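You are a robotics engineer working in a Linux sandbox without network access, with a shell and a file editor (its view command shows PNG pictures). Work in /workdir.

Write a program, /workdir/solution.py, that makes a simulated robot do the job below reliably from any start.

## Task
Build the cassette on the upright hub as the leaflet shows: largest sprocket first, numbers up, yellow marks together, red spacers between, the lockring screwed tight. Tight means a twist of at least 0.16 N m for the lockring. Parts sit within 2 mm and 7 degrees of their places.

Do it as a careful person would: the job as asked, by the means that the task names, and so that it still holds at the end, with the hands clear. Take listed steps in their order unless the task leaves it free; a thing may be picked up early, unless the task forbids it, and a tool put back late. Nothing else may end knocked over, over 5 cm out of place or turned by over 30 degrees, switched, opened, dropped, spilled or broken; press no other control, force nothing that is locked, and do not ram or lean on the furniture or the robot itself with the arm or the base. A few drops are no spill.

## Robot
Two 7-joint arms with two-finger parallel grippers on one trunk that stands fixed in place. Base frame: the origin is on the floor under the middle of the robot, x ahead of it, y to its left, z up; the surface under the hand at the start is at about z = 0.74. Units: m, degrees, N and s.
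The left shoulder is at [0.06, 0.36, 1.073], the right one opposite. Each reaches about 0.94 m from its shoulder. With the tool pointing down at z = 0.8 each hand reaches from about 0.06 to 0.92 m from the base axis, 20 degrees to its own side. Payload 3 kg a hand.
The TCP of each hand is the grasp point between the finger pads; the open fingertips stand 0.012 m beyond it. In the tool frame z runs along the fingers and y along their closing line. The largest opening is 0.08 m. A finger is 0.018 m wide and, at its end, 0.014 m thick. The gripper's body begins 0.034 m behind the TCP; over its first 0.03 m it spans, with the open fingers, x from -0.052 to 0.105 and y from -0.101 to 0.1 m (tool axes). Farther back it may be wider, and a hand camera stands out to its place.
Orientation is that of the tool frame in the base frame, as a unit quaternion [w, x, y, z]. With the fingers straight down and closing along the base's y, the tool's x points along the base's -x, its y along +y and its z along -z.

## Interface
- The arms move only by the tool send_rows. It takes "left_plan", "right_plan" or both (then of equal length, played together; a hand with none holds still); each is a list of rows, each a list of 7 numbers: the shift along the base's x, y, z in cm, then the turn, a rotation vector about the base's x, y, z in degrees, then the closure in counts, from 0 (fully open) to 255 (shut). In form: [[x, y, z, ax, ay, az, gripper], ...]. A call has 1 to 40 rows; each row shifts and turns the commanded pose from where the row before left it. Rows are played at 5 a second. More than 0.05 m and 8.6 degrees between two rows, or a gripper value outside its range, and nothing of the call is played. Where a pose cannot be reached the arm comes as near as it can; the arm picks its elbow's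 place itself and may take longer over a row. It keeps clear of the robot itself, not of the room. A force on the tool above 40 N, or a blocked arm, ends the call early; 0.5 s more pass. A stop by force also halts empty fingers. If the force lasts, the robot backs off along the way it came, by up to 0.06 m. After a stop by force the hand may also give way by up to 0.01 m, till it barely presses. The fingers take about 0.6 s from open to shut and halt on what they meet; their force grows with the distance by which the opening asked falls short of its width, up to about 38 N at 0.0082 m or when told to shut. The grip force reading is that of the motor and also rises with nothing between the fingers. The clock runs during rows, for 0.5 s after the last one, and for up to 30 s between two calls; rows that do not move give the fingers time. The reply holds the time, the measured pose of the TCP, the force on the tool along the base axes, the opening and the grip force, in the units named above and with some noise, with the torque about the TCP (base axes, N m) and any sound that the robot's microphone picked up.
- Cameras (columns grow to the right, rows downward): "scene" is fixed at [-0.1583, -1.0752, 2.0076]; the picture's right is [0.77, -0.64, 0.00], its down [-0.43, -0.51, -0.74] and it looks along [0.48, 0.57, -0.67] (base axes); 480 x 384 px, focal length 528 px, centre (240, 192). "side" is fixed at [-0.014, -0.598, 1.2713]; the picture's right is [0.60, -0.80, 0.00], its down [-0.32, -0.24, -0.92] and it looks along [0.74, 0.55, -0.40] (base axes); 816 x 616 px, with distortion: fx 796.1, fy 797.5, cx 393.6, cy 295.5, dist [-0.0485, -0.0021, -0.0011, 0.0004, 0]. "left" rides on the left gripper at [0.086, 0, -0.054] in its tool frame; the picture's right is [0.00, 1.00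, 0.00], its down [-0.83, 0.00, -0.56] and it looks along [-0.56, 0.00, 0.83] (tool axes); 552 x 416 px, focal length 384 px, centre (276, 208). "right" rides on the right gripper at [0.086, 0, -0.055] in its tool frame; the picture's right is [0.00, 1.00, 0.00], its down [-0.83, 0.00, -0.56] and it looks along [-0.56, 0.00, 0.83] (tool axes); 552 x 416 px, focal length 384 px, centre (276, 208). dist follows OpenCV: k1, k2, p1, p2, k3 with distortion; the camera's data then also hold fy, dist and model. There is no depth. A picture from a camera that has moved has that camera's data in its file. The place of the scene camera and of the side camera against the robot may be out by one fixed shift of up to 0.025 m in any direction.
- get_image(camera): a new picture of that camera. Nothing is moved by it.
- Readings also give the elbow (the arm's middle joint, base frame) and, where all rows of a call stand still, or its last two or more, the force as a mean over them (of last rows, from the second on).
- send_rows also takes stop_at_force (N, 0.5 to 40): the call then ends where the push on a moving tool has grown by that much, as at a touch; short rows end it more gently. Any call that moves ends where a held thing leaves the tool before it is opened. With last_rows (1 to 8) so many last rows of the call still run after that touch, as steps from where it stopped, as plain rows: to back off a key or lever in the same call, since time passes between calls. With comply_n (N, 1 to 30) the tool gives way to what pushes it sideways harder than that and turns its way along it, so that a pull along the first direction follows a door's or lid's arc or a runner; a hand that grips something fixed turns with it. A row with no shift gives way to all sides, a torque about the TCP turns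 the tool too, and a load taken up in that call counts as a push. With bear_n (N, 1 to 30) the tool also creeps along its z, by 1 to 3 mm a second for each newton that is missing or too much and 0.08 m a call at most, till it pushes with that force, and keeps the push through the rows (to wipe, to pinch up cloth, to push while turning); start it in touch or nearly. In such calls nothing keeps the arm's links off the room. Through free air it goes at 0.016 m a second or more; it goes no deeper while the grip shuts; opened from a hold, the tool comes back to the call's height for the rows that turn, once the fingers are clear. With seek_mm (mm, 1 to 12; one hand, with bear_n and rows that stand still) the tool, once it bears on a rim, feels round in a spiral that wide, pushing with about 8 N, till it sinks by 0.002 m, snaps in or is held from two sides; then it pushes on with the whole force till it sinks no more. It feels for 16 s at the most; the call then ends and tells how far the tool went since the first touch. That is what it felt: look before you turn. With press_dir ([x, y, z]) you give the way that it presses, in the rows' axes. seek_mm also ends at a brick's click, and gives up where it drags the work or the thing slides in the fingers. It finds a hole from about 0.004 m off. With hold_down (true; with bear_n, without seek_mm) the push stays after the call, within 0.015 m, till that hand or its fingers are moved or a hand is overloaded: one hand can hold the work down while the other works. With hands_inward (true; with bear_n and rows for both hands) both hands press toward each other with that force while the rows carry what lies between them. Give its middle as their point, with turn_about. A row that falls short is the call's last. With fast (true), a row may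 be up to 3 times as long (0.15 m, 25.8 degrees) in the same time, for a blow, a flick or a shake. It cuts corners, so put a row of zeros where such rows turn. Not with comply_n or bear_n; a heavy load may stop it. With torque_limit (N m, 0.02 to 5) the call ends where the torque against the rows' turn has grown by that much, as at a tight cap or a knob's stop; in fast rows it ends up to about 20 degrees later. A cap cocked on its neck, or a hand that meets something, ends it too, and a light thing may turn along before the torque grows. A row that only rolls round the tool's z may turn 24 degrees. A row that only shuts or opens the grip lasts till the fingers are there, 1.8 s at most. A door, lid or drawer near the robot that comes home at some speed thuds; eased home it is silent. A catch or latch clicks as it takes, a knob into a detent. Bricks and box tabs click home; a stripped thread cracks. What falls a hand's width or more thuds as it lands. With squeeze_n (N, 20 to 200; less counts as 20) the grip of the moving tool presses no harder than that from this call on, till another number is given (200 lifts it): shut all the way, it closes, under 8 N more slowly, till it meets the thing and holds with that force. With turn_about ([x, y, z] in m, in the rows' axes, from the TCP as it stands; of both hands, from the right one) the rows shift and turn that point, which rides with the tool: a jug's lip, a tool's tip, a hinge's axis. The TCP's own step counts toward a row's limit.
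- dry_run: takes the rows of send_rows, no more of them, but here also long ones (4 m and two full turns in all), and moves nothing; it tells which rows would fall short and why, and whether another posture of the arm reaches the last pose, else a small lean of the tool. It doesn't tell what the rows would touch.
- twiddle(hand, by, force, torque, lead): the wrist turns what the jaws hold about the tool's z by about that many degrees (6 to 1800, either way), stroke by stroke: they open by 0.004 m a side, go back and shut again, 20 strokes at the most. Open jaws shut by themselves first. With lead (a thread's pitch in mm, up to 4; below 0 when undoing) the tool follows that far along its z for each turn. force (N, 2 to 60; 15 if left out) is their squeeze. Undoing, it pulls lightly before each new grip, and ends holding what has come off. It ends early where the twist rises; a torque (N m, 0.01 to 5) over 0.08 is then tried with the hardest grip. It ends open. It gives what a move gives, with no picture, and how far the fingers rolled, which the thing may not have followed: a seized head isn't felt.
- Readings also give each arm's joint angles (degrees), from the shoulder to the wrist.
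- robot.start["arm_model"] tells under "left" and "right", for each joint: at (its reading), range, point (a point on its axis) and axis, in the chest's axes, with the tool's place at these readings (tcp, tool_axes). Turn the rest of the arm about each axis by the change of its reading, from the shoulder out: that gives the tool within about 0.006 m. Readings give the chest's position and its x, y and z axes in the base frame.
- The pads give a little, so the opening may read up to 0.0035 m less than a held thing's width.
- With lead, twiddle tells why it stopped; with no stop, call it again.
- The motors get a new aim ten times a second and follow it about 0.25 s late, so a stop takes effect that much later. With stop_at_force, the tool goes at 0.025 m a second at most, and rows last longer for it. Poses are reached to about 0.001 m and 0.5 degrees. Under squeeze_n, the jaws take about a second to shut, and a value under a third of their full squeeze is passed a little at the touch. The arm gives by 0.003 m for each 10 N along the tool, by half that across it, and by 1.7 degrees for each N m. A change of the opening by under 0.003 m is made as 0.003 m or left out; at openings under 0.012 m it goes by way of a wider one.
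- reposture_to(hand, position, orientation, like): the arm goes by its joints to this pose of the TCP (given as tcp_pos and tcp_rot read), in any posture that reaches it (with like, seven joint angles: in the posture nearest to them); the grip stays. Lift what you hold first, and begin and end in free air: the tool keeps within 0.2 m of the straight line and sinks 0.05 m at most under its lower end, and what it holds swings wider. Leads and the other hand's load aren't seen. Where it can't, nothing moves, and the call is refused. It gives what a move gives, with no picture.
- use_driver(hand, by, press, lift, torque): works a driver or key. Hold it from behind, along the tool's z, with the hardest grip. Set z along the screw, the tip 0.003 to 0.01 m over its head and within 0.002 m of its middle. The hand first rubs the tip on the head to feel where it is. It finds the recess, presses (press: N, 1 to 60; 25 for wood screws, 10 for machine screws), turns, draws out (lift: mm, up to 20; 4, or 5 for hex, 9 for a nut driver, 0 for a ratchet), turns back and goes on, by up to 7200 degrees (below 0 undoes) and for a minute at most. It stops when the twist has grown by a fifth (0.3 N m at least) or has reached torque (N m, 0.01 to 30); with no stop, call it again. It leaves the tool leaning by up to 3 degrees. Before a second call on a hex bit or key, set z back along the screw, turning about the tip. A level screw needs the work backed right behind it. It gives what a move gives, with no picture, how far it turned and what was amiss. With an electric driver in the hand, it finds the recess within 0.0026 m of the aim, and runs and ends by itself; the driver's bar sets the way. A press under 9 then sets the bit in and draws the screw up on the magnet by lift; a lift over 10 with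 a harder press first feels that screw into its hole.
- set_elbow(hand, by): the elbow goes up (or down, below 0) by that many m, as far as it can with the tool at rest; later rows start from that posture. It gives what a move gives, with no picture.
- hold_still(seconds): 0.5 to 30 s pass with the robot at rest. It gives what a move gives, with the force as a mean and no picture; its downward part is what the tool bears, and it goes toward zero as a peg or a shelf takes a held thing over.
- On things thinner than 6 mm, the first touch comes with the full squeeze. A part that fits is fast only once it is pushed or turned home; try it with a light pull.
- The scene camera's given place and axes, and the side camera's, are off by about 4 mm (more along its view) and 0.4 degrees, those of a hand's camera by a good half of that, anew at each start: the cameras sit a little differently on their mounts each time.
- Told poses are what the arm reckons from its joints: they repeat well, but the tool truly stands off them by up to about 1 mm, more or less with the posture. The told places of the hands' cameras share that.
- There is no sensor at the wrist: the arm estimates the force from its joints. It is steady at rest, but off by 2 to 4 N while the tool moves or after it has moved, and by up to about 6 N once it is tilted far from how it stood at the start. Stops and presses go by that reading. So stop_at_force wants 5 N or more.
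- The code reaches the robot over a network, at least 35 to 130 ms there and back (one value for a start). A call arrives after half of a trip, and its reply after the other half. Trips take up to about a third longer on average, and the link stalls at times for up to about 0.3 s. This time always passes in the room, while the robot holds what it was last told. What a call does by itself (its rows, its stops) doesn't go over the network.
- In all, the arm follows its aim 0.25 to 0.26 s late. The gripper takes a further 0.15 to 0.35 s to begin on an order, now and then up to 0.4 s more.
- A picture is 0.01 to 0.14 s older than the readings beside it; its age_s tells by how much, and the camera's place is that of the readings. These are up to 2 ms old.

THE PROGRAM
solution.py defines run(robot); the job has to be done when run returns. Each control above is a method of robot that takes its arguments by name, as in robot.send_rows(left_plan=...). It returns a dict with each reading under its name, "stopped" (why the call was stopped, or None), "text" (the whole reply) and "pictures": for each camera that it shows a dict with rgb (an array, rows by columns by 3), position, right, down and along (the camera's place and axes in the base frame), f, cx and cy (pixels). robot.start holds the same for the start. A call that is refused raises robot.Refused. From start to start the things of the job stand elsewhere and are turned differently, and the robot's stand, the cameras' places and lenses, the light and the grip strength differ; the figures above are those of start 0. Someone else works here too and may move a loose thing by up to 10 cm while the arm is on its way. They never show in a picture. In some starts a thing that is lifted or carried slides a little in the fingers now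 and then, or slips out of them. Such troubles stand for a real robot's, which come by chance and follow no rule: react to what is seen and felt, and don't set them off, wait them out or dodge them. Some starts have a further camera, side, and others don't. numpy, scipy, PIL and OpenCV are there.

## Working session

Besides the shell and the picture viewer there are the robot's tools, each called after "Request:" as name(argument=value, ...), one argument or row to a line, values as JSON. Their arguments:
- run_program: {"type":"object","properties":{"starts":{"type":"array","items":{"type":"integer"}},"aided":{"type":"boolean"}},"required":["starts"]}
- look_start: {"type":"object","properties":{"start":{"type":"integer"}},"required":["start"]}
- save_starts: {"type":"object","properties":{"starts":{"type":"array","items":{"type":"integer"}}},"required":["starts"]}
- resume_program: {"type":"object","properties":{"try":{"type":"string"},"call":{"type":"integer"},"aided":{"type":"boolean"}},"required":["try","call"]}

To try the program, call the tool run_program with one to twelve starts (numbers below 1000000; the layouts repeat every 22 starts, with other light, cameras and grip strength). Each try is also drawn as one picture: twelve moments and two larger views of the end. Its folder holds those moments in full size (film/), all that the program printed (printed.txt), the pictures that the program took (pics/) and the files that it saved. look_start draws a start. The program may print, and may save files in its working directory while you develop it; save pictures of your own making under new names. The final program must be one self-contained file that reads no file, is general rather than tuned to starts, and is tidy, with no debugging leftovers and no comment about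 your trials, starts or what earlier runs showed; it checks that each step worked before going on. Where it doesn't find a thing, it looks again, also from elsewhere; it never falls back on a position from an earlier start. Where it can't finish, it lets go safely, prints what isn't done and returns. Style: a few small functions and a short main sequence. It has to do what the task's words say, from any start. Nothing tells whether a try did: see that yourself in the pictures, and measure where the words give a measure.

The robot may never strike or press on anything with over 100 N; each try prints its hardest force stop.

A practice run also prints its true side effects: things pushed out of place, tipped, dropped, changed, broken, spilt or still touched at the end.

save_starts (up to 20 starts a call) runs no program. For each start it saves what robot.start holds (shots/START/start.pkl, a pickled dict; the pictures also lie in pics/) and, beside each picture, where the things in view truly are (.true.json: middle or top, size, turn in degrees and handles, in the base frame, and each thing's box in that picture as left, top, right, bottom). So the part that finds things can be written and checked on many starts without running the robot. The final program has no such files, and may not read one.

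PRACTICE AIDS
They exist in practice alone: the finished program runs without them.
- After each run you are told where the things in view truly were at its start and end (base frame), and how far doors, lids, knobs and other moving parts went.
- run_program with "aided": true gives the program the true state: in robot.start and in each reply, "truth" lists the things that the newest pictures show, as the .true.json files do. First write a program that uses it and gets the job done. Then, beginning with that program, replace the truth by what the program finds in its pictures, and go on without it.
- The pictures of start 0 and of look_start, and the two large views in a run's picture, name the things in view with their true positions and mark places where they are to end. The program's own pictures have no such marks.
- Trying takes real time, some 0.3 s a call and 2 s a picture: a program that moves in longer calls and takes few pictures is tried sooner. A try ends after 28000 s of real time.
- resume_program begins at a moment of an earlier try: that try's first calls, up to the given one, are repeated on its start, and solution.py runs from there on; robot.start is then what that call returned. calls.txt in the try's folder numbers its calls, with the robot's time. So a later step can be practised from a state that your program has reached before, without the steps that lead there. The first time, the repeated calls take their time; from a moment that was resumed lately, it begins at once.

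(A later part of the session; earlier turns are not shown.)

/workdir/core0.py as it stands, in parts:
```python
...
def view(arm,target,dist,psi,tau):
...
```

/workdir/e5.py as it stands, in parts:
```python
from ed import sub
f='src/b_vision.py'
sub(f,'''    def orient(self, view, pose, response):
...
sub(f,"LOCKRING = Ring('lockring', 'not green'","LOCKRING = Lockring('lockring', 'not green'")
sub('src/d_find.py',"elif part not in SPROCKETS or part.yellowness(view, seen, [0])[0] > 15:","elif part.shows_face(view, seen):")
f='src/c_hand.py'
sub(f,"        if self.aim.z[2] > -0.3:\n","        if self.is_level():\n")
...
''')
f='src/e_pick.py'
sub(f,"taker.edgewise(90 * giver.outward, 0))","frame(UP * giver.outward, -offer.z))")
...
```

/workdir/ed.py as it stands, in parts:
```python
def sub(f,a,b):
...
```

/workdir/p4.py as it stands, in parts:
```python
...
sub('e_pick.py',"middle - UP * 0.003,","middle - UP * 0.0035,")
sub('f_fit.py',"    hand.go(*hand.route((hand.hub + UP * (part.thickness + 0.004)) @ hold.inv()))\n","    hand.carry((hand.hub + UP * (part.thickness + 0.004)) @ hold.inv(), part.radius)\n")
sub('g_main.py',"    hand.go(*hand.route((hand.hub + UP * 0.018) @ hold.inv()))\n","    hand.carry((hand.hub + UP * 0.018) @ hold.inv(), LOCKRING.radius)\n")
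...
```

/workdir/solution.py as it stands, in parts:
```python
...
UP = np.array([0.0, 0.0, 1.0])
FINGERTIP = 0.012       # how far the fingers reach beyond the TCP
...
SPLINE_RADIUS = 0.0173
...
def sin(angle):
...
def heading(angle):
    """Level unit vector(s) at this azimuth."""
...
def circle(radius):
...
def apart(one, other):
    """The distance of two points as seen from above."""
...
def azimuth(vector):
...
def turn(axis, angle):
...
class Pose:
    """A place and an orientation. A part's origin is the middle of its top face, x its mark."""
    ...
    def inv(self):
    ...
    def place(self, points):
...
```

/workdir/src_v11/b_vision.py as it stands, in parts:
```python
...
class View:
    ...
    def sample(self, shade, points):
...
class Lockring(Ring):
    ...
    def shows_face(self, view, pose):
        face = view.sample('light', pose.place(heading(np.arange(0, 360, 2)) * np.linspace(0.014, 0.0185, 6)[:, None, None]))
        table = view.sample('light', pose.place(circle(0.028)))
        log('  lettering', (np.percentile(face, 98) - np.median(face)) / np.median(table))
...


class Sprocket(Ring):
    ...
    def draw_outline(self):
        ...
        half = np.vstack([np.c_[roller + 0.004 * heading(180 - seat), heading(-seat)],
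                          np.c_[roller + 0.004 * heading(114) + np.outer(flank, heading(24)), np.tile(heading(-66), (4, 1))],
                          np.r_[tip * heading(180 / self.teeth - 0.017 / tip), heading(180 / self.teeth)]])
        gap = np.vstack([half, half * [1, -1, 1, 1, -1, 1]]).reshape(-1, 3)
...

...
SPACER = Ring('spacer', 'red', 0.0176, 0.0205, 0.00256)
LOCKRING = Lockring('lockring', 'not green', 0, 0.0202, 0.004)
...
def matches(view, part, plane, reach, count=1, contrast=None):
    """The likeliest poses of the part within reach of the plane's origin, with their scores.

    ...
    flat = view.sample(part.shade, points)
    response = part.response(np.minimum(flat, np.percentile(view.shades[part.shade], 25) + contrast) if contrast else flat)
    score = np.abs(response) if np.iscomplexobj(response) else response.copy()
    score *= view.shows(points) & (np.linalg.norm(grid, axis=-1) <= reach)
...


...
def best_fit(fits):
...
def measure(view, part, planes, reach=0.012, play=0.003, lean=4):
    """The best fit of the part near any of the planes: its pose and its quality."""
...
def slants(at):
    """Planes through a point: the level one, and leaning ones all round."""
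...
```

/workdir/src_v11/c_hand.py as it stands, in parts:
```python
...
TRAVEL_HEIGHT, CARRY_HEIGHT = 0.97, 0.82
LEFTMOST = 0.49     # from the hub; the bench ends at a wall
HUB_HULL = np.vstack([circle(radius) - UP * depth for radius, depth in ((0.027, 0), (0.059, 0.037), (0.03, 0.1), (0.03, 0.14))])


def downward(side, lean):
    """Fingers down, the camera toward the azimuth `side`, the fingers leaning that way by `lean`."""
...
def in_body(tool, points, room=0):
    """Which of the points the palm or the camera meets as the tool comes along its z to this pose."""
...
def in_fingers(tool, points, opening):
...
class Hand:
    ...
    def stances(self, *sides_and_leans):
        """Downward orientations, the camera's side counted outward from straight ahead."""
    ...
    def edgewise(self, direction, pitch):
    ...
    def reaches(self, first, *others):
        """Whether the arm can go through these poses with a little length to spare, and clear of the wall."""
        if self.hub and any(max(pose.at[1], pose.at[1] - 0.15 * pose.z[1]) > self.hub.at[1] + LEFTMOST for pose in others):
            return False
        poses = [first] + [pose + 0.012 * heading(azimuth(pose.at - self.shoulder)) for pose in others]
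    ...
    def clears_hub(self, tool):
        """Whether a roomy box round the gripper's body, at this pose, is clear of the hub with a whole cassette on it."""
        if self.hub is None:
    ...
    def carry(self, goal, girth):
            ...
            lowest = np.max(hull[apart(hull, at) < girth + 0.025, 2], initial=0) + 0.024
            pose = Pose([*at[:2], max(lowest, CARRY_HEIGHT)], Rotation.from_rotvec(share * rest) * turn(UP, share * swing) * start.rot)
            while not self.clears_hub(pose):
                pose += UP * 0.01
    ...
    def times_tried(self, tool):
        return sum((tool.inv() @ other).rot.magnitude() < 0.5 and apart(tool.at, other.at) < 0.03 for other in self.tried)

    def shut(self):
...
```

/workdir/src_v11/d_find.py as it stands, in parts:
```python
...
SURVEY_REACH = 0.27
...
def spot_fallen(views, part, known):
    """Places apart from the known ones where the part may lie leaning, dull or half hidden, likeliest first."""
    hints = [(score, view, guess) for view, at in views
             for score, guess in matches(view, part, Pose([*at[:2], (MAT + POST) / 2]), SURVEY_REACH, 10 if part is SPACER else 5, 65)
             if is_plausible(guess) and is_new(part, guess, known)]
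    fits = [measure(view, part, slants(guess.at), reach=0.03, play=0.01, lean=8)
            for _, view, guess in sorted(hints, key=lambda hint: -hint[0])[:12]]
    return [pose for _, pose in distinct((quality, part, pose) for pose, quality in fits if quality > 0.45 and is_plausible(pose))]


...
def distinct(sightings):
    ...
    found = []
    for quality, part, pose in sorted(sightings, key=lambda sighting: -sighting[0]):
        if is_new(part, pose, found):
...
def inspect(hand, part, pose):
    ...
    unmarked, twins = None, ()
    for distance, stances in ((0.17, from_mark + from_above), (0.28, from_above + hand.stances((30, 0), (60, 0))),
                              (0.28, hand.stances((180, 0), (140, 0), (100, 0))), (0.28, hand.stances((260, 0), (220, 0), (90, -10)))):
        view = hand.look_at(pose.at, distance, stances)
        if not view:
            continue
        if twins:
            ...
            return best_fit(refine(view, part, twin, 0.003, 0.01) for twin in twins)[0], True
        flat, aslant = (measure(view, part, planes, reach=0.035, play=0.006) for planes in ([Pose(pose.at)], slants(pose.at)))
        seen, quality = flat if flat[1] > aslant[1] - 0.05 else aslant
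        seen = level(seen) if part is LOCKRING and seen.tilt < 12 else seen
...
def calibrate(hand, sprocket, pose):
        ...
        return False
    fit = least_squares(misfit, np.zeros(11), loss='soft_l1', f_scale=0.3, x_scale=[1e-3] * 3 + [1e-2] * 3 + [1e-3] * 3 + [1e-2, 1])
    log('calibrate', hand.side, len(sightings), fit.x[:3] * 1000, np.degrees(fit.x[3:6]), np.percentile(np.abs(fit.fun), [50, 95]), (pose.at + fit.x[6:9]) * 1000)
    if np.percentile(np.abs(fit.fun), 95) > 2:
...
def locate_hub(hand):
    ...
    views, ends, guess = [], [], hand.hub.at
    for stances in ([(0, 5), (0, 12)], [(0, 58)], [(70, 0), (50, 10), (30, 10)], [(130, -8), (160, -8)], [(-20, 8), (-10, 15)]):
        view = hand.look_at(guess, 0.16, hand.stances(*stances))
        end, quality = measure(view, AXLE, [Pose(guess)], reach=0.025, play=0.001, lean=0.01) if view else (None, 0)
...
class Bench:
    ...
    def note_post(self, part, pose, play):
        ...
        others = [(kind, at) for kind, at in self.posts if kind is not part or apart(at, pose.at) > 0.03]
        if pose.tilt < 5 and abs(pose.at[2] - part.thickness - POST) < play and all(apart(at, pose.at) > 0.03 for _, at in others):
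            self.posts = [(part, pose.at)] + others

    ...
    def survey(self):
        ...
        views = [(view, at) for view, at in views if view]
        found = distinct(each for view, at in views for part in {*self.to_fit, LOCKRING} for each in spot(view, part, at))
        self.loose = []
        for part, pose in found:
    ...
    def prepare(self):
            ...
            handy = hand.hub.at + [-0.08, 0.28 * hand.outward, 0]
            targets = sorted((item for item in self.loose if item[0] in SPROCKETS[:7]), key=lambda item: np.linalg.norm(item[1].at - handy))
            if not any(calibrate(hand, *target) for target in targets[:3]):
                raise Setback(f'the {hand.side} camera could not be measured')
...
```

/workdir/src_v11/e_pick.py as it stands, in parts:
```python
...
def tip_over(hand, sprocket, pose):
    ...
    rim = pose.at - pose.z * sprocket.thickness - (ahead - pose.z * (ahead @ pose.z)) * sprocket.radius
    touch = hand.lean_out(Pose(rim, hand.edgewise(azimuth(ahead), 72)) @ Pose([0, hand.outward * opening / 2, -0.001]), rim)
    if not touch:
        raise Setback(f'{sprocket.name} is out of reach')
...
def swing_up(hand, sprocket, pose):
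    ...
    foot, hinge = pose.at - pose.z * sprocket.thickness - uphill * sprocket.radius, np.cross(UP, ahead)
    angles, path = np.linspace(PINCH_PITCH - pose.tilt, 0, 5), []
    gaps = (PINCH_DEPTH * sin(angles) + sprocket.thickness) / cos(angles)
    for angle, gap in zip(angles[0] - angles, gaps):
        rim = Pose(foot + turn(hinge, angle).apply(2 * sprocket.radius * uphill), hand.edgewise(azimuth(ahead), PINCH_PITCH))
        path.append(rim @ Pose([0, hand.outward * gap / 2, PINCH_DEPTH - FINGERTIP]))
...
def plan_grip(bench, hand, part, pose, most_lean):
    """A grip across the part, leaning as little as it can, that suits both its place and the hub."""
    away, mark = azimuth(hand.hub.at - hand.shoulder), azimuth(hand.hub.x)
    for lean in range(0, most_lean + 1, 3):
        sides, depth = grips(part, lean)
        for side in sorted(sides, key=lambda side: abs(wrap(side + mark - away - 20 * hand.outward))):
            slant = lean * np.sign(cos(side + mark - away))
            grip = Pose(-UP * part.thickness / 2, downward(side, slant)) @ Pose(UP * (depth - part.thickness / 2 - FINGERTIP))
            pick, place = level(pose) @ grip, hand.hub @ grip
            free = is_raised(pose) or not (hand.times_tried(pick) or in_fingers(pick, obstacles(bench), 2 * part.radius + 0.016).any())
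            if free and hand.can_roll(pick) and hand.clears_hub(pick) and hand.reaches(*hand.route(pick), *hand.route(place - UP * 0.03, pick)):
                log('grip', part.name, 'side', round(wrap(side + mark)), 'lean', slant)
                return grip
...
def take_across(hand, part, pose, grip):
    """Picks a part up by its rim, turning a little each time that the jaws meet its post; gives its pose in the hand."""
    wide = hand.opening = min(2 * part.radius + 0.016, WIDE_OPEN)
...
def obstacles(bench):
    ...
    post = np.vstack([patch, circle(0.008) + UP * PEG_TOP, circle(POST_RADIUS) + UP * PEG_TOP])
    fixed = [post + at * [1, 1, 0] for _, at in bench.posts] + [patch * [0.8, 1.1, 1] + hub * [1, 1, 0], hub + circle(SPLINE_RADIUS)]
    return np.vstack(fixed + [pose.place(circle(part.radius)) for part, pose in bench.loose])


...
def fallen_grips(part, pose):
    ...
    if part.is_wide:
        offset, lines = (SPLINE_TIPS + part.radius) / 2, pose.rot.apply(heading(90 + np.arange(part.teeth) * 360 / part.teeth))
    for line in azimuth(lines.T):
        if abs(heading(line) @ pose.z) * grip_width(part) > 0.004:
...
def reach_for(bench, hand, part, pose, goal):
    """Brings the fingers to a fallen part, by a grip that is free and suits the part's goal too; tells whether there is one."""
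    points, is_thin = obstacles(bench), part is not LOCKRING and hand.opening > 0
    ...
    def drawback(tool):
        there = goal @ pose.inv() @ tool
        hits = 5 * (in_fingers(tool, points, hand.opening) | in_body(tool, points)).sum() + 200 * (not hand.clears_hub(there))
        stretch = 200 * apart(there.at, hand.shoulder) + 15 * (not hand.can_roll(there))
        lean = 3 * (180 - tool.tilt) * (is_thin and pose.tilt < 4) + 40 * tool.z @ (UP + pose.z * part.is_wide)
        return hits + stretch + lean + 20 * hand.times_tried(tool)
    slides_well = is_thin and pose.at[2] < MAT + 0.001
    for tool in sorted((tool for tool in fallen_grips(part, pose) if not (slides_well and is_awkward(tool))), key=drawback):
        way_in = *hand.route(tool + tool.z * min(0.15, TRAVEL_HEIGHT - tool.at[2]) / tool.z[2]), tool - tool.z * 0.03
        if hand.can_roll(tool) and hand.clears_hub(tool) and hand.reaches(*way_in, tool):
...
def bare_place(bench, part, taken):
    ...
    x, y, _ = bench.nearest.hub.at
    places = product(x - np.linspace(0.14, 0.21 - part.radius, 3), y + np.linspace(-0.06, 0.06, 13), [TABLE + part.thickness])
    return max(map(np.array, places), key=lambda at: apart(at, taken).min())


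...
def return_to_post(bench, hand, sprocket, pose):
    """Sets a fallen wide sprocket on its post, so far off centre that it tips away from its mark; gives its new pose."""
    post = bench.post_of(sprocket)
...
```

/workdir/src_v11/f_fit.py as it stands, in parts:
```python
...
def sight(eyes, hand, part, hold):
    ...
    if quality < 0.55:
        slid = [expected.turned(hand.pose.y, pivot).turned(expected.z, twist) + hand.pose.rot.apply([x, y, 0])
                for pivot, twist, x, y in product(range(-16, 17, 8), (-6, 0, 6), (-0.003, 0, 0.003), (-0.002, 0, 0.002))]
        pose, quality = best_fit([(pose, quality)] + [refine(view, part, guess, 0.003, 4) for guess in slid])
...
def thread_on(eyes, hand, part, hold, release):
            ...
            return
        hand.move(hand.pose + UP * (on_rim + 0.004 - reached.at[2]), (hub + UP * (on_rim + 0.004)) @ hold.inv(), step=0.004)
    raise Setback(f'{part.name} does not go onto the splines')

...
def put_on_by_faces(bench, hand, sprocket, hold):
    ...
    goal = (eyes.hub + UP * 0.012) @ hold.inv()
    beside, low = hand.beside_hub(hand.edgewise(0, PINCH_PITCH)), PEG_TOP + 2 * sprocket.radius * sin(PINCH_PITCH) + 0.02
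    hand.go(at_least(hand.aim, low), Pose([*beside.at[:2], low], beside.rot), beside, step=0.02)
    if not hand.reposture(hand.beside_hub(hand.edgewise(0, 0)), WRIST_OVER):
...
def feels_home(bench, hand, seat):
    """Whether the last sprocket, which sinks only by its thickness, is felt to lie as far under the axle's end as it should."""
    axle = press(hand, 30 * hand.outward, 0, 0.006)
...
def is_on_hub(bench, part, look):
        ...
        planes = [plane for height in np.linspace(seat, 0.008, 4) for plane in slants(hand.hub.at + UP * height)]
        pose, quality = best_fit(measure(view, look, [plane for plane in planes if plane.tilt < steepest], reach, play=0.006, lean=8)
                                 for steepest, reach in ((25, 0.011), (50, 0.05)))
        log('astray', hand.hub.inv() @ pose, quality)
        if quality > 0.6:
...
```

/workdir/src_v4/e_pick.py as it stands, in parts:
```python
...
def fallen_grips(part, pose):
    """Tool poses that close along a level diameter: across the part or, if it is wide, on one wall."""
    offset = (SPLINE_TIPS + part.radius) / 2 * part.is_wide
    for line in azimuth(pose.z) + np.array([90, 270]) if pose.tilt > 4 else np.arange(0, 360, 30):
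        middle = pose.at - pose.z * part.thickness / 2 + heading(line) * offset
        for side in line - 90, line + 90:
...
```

```bash
cd /workdir && cat > wrap.py <<'EOF'
from ed import sub
B,C,D,E,F='b_vision.py','c_hand.py','d_find.py','e_pick.py','f_fit.py'
sub(B,"""        face = view.sample('light', pose.place(heading(np.arange(0, 360, 2)) * np.linspace(0.014, 0.0185, 6)[:, None, None]))
""","""        lettering = heading(np.arange(0, 360, 2)) * np.linspace(0.014, 0.0185, 6)[:, None, None]
        face = view.sample('light', pose.place(lettering))
""")
sub(B,"""np.outer(flank, heading(24)), np.tile(heading(-66), (4, 1))],""","""np.outer(flank, heading(24)),
                                np.tile(heading(-66), (4, 1))],""")
sub(B,"""    response = part.response(np.minimum(flat, np.percentile(view.shades[part.shade], 25) + contrast) if contrast else flat)
""","""    if contrast:
        flat = np.minimum(flat, np.percentile(view.shades[part.shade], 25) + contrast)
    response = part.response(flat)
""")
sub(C,"""HUB_HULL = np.vstack([circle(radius) - UP * depth for radius, depth in""","""HUB_HULL = np.vstack([circle(radius) - UP * depth
                      for radius, depth in""")
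sub(C,"""        if self.hub and any(max(pose.at[1], pose.at[1] - 0.15 * pose.z[1]) > self.hub.at[1] + LEFTMOST for pose in others):
""","""        tips_and_wrists = [pose.at - length * pose.z for pose in others for length in (0, 0.15)]
        if self.hub and any(at[1] > self.hub.at[1] + LEFTMOST for at in tips_and_wrists):
""")
sub(C,"Whether a roomy box round the gripper's body, at this pose, is clear of the hub with a whole cassette on it.","Whether a roomy box round the gripper's body, at this pose, is clear of a whole cassette on the hub.")
sub(C,"""            pose = Pose([*at[:2], max(lowest, CARRY_HEIGHT)], Rotation.from_rotvec(share * rest) * turn(UP, share * swing) * start.rot)
""","""            rot = Rotation.from_rotvec(share * rest) * turn(UP, share * swing) * start.rot
            pose = Pose([*at[:2], max(lowest, CARRY_HEIGHT)], rot)
""")
sub(C,"""apart(tool.at, other.at) < 0.03 for other in self.tried)""","""apart(tool.at, other.at) < 0.03
                   for other in self.tried)""")
sub(D,"""    hints = [(score, view, guess) for view, at in views
             for score, guess in matches(view, part, Pose([*at[:2], (MAT + POST) / 2]), SURVEY_REACH, 10 if part is SPACER else 5, 65)
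""","""    height, count = (MAT + POST) / 2, 10 if part is SPACER else 5
    hints = [(score, view, guess) for view, at in views
             for score, guess in matches(view, part, Pose([*at[:2], height]), SURVEY_REACH, count, contrast=65)
""")
sub(D,"""    return [pose for _, pose in distinct((quality, part, pose) for pose, quality in fits if quality > 0.45 and is_plausible(pose))]
""","""    sightings = [(quality, part, pose) for pose, quality in fits if quality > 0.45 and is_plausible(pose)]
    return [pose for _, pose in distinct(sightings)]
""")
sub(D,"for quality, part, pose in sorted(sightings","for _, part, pose in sorted(sightings")
sub(D,"""    for distance, stances in ((0.17, from_mark + from_above), (0.28, from_above + hand.stances((30, 0), (60, 0))),
                              (0.28, hand.stances((180, 0), (140, 0), (100, 0))), (0.28, hand.stances((260, 0), (220, 0), (90, -10)))):
""","""    for distance, stances in ((0.17, from_mark + from_above),
                              (0.28, from_above + hand.stances((30, 0), (60, 0))),
                              (0.28, hand.stances((180, 0), (140, 0), (100, 0))),
                              (0.28, hand.stances((260, 0), (220, 0), (90, -10)))):
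""")
sub(D,"""play=0.006) for planes in ([Pose(pose.at)], slants(pose.at)))""","""play=0.006)
                        for planes in ([Pose(pose.at)], slants(pose.at)))""")
sub(D,"""    fit = least_squares(misfit, np.zeros(11), loss='soft_l1', f_scale=0.3, x_scale=[1e-3] * 3 + [1e-2] * 3 + [1e-3] * 3 + [1e-2, 1])
""","""    scales = [1e-3] * 3 + [1e-2] * 3 + [1e-3] * 3 + [1e-2, 1]
    fit = least_squares(misfit, np.zeros(11), loss='soft_l1', f_scale=0.3, x_scale=scales)
""")
sub(D,"""(30, 10)], [(130, -8), (160, -8)], [(-20, 8), (-10, 15)]):""","""(30, 10)],
                    [(130, -8), (160, -8)], [(-20, 8), (-10, 15)]):""")
sub(D,"""        if pose.tilt < 5 and abs(pose.at[2] - part.thickness - POST) < play and all(apart(at, pose.at) > 0.03 for _, at in others):
""","""        lies_on_top = pose.tilt < 5 and abs(pose.at[2] - part.thickness - POST) < play
        if lies_on_top and all(apart(at, pose.at) > 0.03 for _, at in others):
""")
sub(D,"""        found = distinct(each for view, at in views for part in {*self.to_fit, LOCKRING} for each in spot(view, part, at))
""","""        wanted = {*self.to_fit, LOCKRING}
        found = distinct(each for view, at in views for part in wanted for each in spot(view, part, at))
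""")
sub(D,"""SPROCKETS[:7]), key=lambda""","""SPROCKETS[:7]),
                             key=lambda""")
sub(E,"""    touch = hand.lean_out(Pose(rim, hand.edgewise(azimuth(ahead), 72)) @ Pose([0, hand.outward * opening / 2, -0.001]), rim)
""","""    finger = Pose(rim, hand.edgewise(azimuth(ahead), 72))
    touch = hand.lean_out(finger @ Pose([0, hand.outward * opening / 2, -0.001]), rim)
""")
sub(E,"""    angles, path = np.linspace(PINCH_PITCH - pose.tilt, 0, 5), []
""","""    fingers, angles, path = hand.edgewise(azimuth(ahead), PINCH_PITCH), np.linspace(PINCH_PITCH - pose.tilt, 0, 5), []
""")
sub(E,"uphill), hand.edgewise(azimuth(ahead), PINCH_PITCH))","uphill), fingers)")
sub(E,"""            grip = Pose(-UP * part.thickness / 2, downward(side, slant)) @ Pose(UP * (depth - part.thickness / 2 - FINGERTIP))
""","""            middle = Pose(-UP * part.thickness / 2, downward(side, slant))
            grip = middle @ Pose(UP * (depth - part.thickness / 2 - FINGERTIP))
""")
sub(E,"""            free = is_raised(pose) or not (hand.times_tried(pick) or in_fingers(pick, obstacles(bench), 2 * part.radius + 0.016).any())
            if free and hand.can_roll(pick) and hand.clears_hub(pick) and hand.reaches(*hand.route(pick), *hand.route(place - UP * 0.03, pick)):
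""","""            way = *hand.route(pick), *hand.route(place - UP * 0.03, pick)
            free = is_raised(pose) or not (hand.times_tried(pick) or in_fingers(pick, points, opening).any())
            if free and hand.can_roll(pick) and hand.clears_hub(pick) and hand.reaches(*way):
""")
sub(E,"""    away, mark = azimuth(hand.hub.at - hand.shoulder), azimuth(hand.hub.x)
""","""    away, mark = azimuth(hand.hub.at - hand.shoulder), azimuth(hand.hub.x)
    points, opening = obstacles(bench), 2 * part.radius + 0.016
""")
sub(E,"Picks a part up by its rim, turning a little each time that the jaws meet its post; gives its pose in the hand.","Picks a part up by its rim, turning a little whenever the jaws meet its post; gives its pose in the hand.")
sub(E,"""    fixed = [post + at * [1, 1, 0] for _, at in bench.posts] + [patch * [0.8, 1.1, 1] + hub * [1, 1, 0], hub + circle(SPLINE_RADIUS)]
    return np.vstack(fixed + [pose.place(circle(part.radius)) for part, pose in bench.loose])
""","""    posts = [post + at * [1, 1, 0] for _, at in bench.posts]
    stand = [patch * [0.8, 1.1, 1] + hub * [1, 1, 0], hub + circle(SPLINE_RADIUS)]
    return np.vstack(posts + stand + [pose.place(circle(part.radius)) for part, pose in bench.loose])
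""")
sub(E,"""        offset, lines = (SPLINE_TIPS + part.radius) / 2, pose.rot.apply(heading(90 + np.arange(part.teeth) * 360 / part.teeth))
""","""        offset = (SPLINE_TIPS + part.radius) / 2
        lines = pose.rot.apply(heading(90 + np.arange(part.teeth) * 360 / part.teeth))
""")
sub(E,"Brings the fingers to a fallen part, by a grip that is free and suits the part's goal too; tells whether there is one.","Brings the fingers to a fallen part by a free grip that suits its goal too; tells whether there is one.")
sub(E,"""        hits = 5 * (in_fingers(tool, points, hand.opening) | in_body(tool, points)).sum() + 200 * (not hand.clears_hub(there))
        stretch = 200 * apart(there.at, hand.shoulder) + 15 * (not hand.can_roll(there))
""","""        hits = 5 * (in_fingers(tool, points, hand.opening) | in_body(tool, points)).sum()
        stretch = 200 * (apart(there.at, hand.shoulder) + (not hand.clears_hub(there))) + 15 * (not hand.can_roll(there))
""".replace("""        stretch = 200 * (apart(there.at, hand.shoulder) + (not hand.clears_hub(there))) + 15 * (not hand.can_roll(there))
""","""        hits += 200 * (not hand.clears_hub(there))
        stretch = 200 * apart(there.at, hand.shoulder) + 15 * (not hand.can_roll(there))
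"""))
sub(E,"""    for tool in sorted((tool for tool in fallen_grips(part, pose) if not (slides_well and is_awkward(tool))), key=drawback):
""","""    tools = [tool for tool in fallen_grips(part, pose) if not (slides_well and is_awkward(tool))]
    for tool in sorted(tools, key=drawback):
""")
sub(E,"""    places = product(x - np.linspace(0.14, 0.21 - part.radius, 3), y + np.linspace(-0.06, 0.06, 13), [TABLE + part.thickness])
""","""    places = product(x - np.linspace(0.14, 0.21 - part.radius, 3), y + np.linspace(-0.06, 0.06, 13),
                     [TABLE + part.thickness])
""")
sub(E,"Sets a fallen wide sprocket on its post, so far off centre that it tips away from its mark; gives its new pose.","Sets a fallen wide sprocket off centre on its post, so that it tips away from its mark; gives its new pose.")
sub(F,"""        slid = [expected""","""        slips = product(range(-16, 17, 8), (-6, 0, 6), (-0.003, 0, 0.003), (-0.002, 0, 0.002))
        slid = [expected""")
sub(F,"""x, y in product(range(-16, 17, 8), (-6, 0, 6), (-0.003, 0, 0.003), (-0.002, 0, 0.002))]""","""x, y in slips]""")
sub(F,"""        hand.move(hand.pose + UP * (on_rim + 0.004 - reached.at[2]), (hub + UP * (on_rim + 0.004)) @ hold.inv(), step=0.004)
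""","""        clear = on_rim + 0.004
        hand.move(hand.pose + UP * (clear - reached.at[2]), (hub + UP * clear) @ hold.inv(), step=0.004)
""")
sub(F,"""    beside, low = hand.beside_hub(hand.edgewise(0, PINCH_PITCH)), PEG_TOP + 2 * sprocket.radius * sin(PINCH_PITCH) + 0.02
""","""    beside = hand.beside_hub(hand.edgewise(0, PINCH_PITCH))
    low = PEG_TOP + 2 * sprocket.radius * sin(PINCH_PITCH) + 0.02
""")
sub(F,"Whether the last sprocket, which sinks only by its thickness, is felt to lie as far under the axle's end as it should.","Whether the last sprocket, which sinks only by its thickness, is felt to lie low enough under the axle's end.")
sub(F,"""        pose, quality = best_fit(measure(view, look, [plane for plane in planes if plane.tilt < steepest], reach, play=0.006, lean=8)
                                 for steepest, reach in ((25, 0.011), (50, 0.05)))
""","""        fits = [measure(view, look, [plane for plane in planes if plane.tilt < steepest], reach, play=0.006, lean=8)
                for steepest, reach in ((25, 0.011), (50, 0.05))]
        pose, quality = best_fit(fits)
""")
s=open('src/e_pick.py').read().rstrip('\n')+'\n\n\n';open('src/e_pick.py','w').write(s)
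EOF
python wrap.py && python fin.py && diff final_v2.py solution.py | grep -c '^[<>]' && grep -n '.\{121,\}' solution.py; grep -n -B2 '^# ------' solution.py | grep -v '^--' | cut -c1-90; python -c "import solution"; grep -n 'log' src/[a-y]_*.py | cut -c1-170
```

```text
unused def run
unused local draw_kernel {'angles'}
unused local orient {'view', 'response'}
unused local shows_face {'view', 'pose'}
1510 lines; over 120: 0 over 130: 0 max 120
long defs [(28, 'inspect'), (28, 'calibrate'), (26, 'reach_for'), (22, 'tighten'), (22, 'find_edges'), (19, 'refine'), (19, 'prepare'), (19, 'matches'), (19, 'hand_over'), (19, 'drag'), (18, 'thread_on'), (18, 'take_narrow')] n defs 162
113
29-
30-
31:# ---------------------------------------------------------------- geometry
101-
102-
103:# ---------------------------------------------------------------- pictures
354-
355-
356:# ---------------------------------------------------------------- hands
609-
610-
611:# ---------------------------------------------------------------- finding things
873-
874-
875:# ---------------------------------------------------------------- taking parts
991-
992-
993:# ---------------------------------------------------------------- parts that have fal
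1233-
1234-
1235:# ---------------------------------------------------------------- building the stack
1442-
1443-
1444:# ---------------------------------------------------------------- the lockring
1483-
1484-
1485:# ---------------------------------------------------------------- the job
src/b_vision.py:105:        log('  lettering', (np.percentile(face, 98) - np.median(face)) / np.median(table))
src/c_hand.py:78:            log_call(self, options)
src/c_hand.py:86:        log_miss(self, poses[-1], whole)
src/c_hand.py:90:            log('SLIP', self.pose)
src/d_find.py:66:            log('twins', *[f'{sp(p)} {q:.2f}' for p, q in (refine(view, part, twin, 0.003, 0.01) for twin in twins)])
src/d_find.py:72:        log('inspect', part.name, seen, quality, part.yellowness(view, seen, [0]) if part in SPROCKETS else '')
src/d_find.py:121:    log('calibrate', hand.side, len(sightings), fit.x[:3] * 1000, np.degrees(fit.x[3:6]), np.percentile(np.abs(fit.fun), [50, 95]), (pose.at + fit.x[6:9
src/d_find.py:132:    mask = cv2.morphologyEx(np.uint8(blue > 0.65 * np.percentile(blue, 99.7)), cv2.MORPH_OPEN, np.ones((5, 5)))
src/d_find.py:151:    log('groove', azimuth(heading(angles[yellow > yellow.max() / 2]).mean(0)), (yellow > yellow.max() / 2).sum() / 4, yellow.max())
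src/d_find.py:162:        log('axle', end and end.at * 1000, quality)
src/d_find.py:171:    log('hub', hand.hub)
src/d_find.py:241:        log('survey missing', [part.name for part in self.missing()], [f'{p.name} {sp(q)}' for p, q in self.loose if not self.on_post(q)])
src/d_find.py:245:                    log(' suspect', part.name, pose)
src/e_pick.py:51:    log('  width', hand.width)
src/e_pick.py:78:                log('grip', part.name, 'side', round(wrap(side + mark)), 'lean', slant)
src/e_pick.py:96:    log('  miss', (hand.pose.at - goal.at) * 1000)
src/e_pick.py:107:    log('take', part.name, pose, quality)
src/e_pick.py:115:        log('  gripped', hand.width)
src/e_pick.py:182:            log('fallen grip', tool, 'hits', in_fingers(tool, points, hand.opening).sum(), in_body(tool, points).sum())
src/e_pick.py:199:    log('  gripped', hand.width, width)
src/e_pick.py:221:    log('drag', way * 1000)
src/e_pick.py:237:    log('  set down', (hand.pose.at - tool.at) * 1000)
src/e_pick.py:265:    log('  handover', giver.reading[giver.side + '_joint angles'], taker.reading[taker.side + '_joint angles']); taker.look()
src/e_pick.py:268:    log('  taken', taker.width); taker.look()
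src/e_pick.py:305:            log('  to post, twist', twist, tool)
src/e_pick.py:343:            log('  mark off', azimuth(hold.inv().at), face_up)
src/f_fit.py:28:    log('  sight rel', (pose.at - hub.at) * 1000, 'yaw', round(wrap(azimuth(pose.x) - azimuth(eyes.hub.x)), 1), 'tilt', round(pose.tilt, 1), round(azimuth
src/f_fit.py:57:        log('  reached', reached, 'release', release)
src/f_fit.py:108:    log('SEAT', part.name, (pose.at - seat.at) * 1000, 'yaw', round(wrap(azimuth(pose.x) - azimuth(seat.x)), 1), 'tilt', round(pose.tilt, 1), round(azimu
src/f_fit.py:127:    log('  pressed', (bearing.at[2] - over.at[2] - height) * 1000)
src/f_fit.py:137:    log('  nudged', (hand.pose.at - around.at) * 1000)
src/f_fit.py:145:    log('STACK', (bench.floor.at[2] - axle.at[2] - seat) * 1000)
src/f_fit.py:172:    log('=====', part.name, pose)
src/f_fit.py:196:        log('astray', hand.hub.inv() @ pose, quality)
src/g_main.py:13:    log('ring', hand.hub.inv() @ hand.pose @ hold)
src/g_main.py:34:        log('TW', height, (hand.pose.at - bench.floor.at) * 1000, stop)
src/g_main.py:52:            log('SETBACK', setback); [hand.look() for hand in bench.hands]
```

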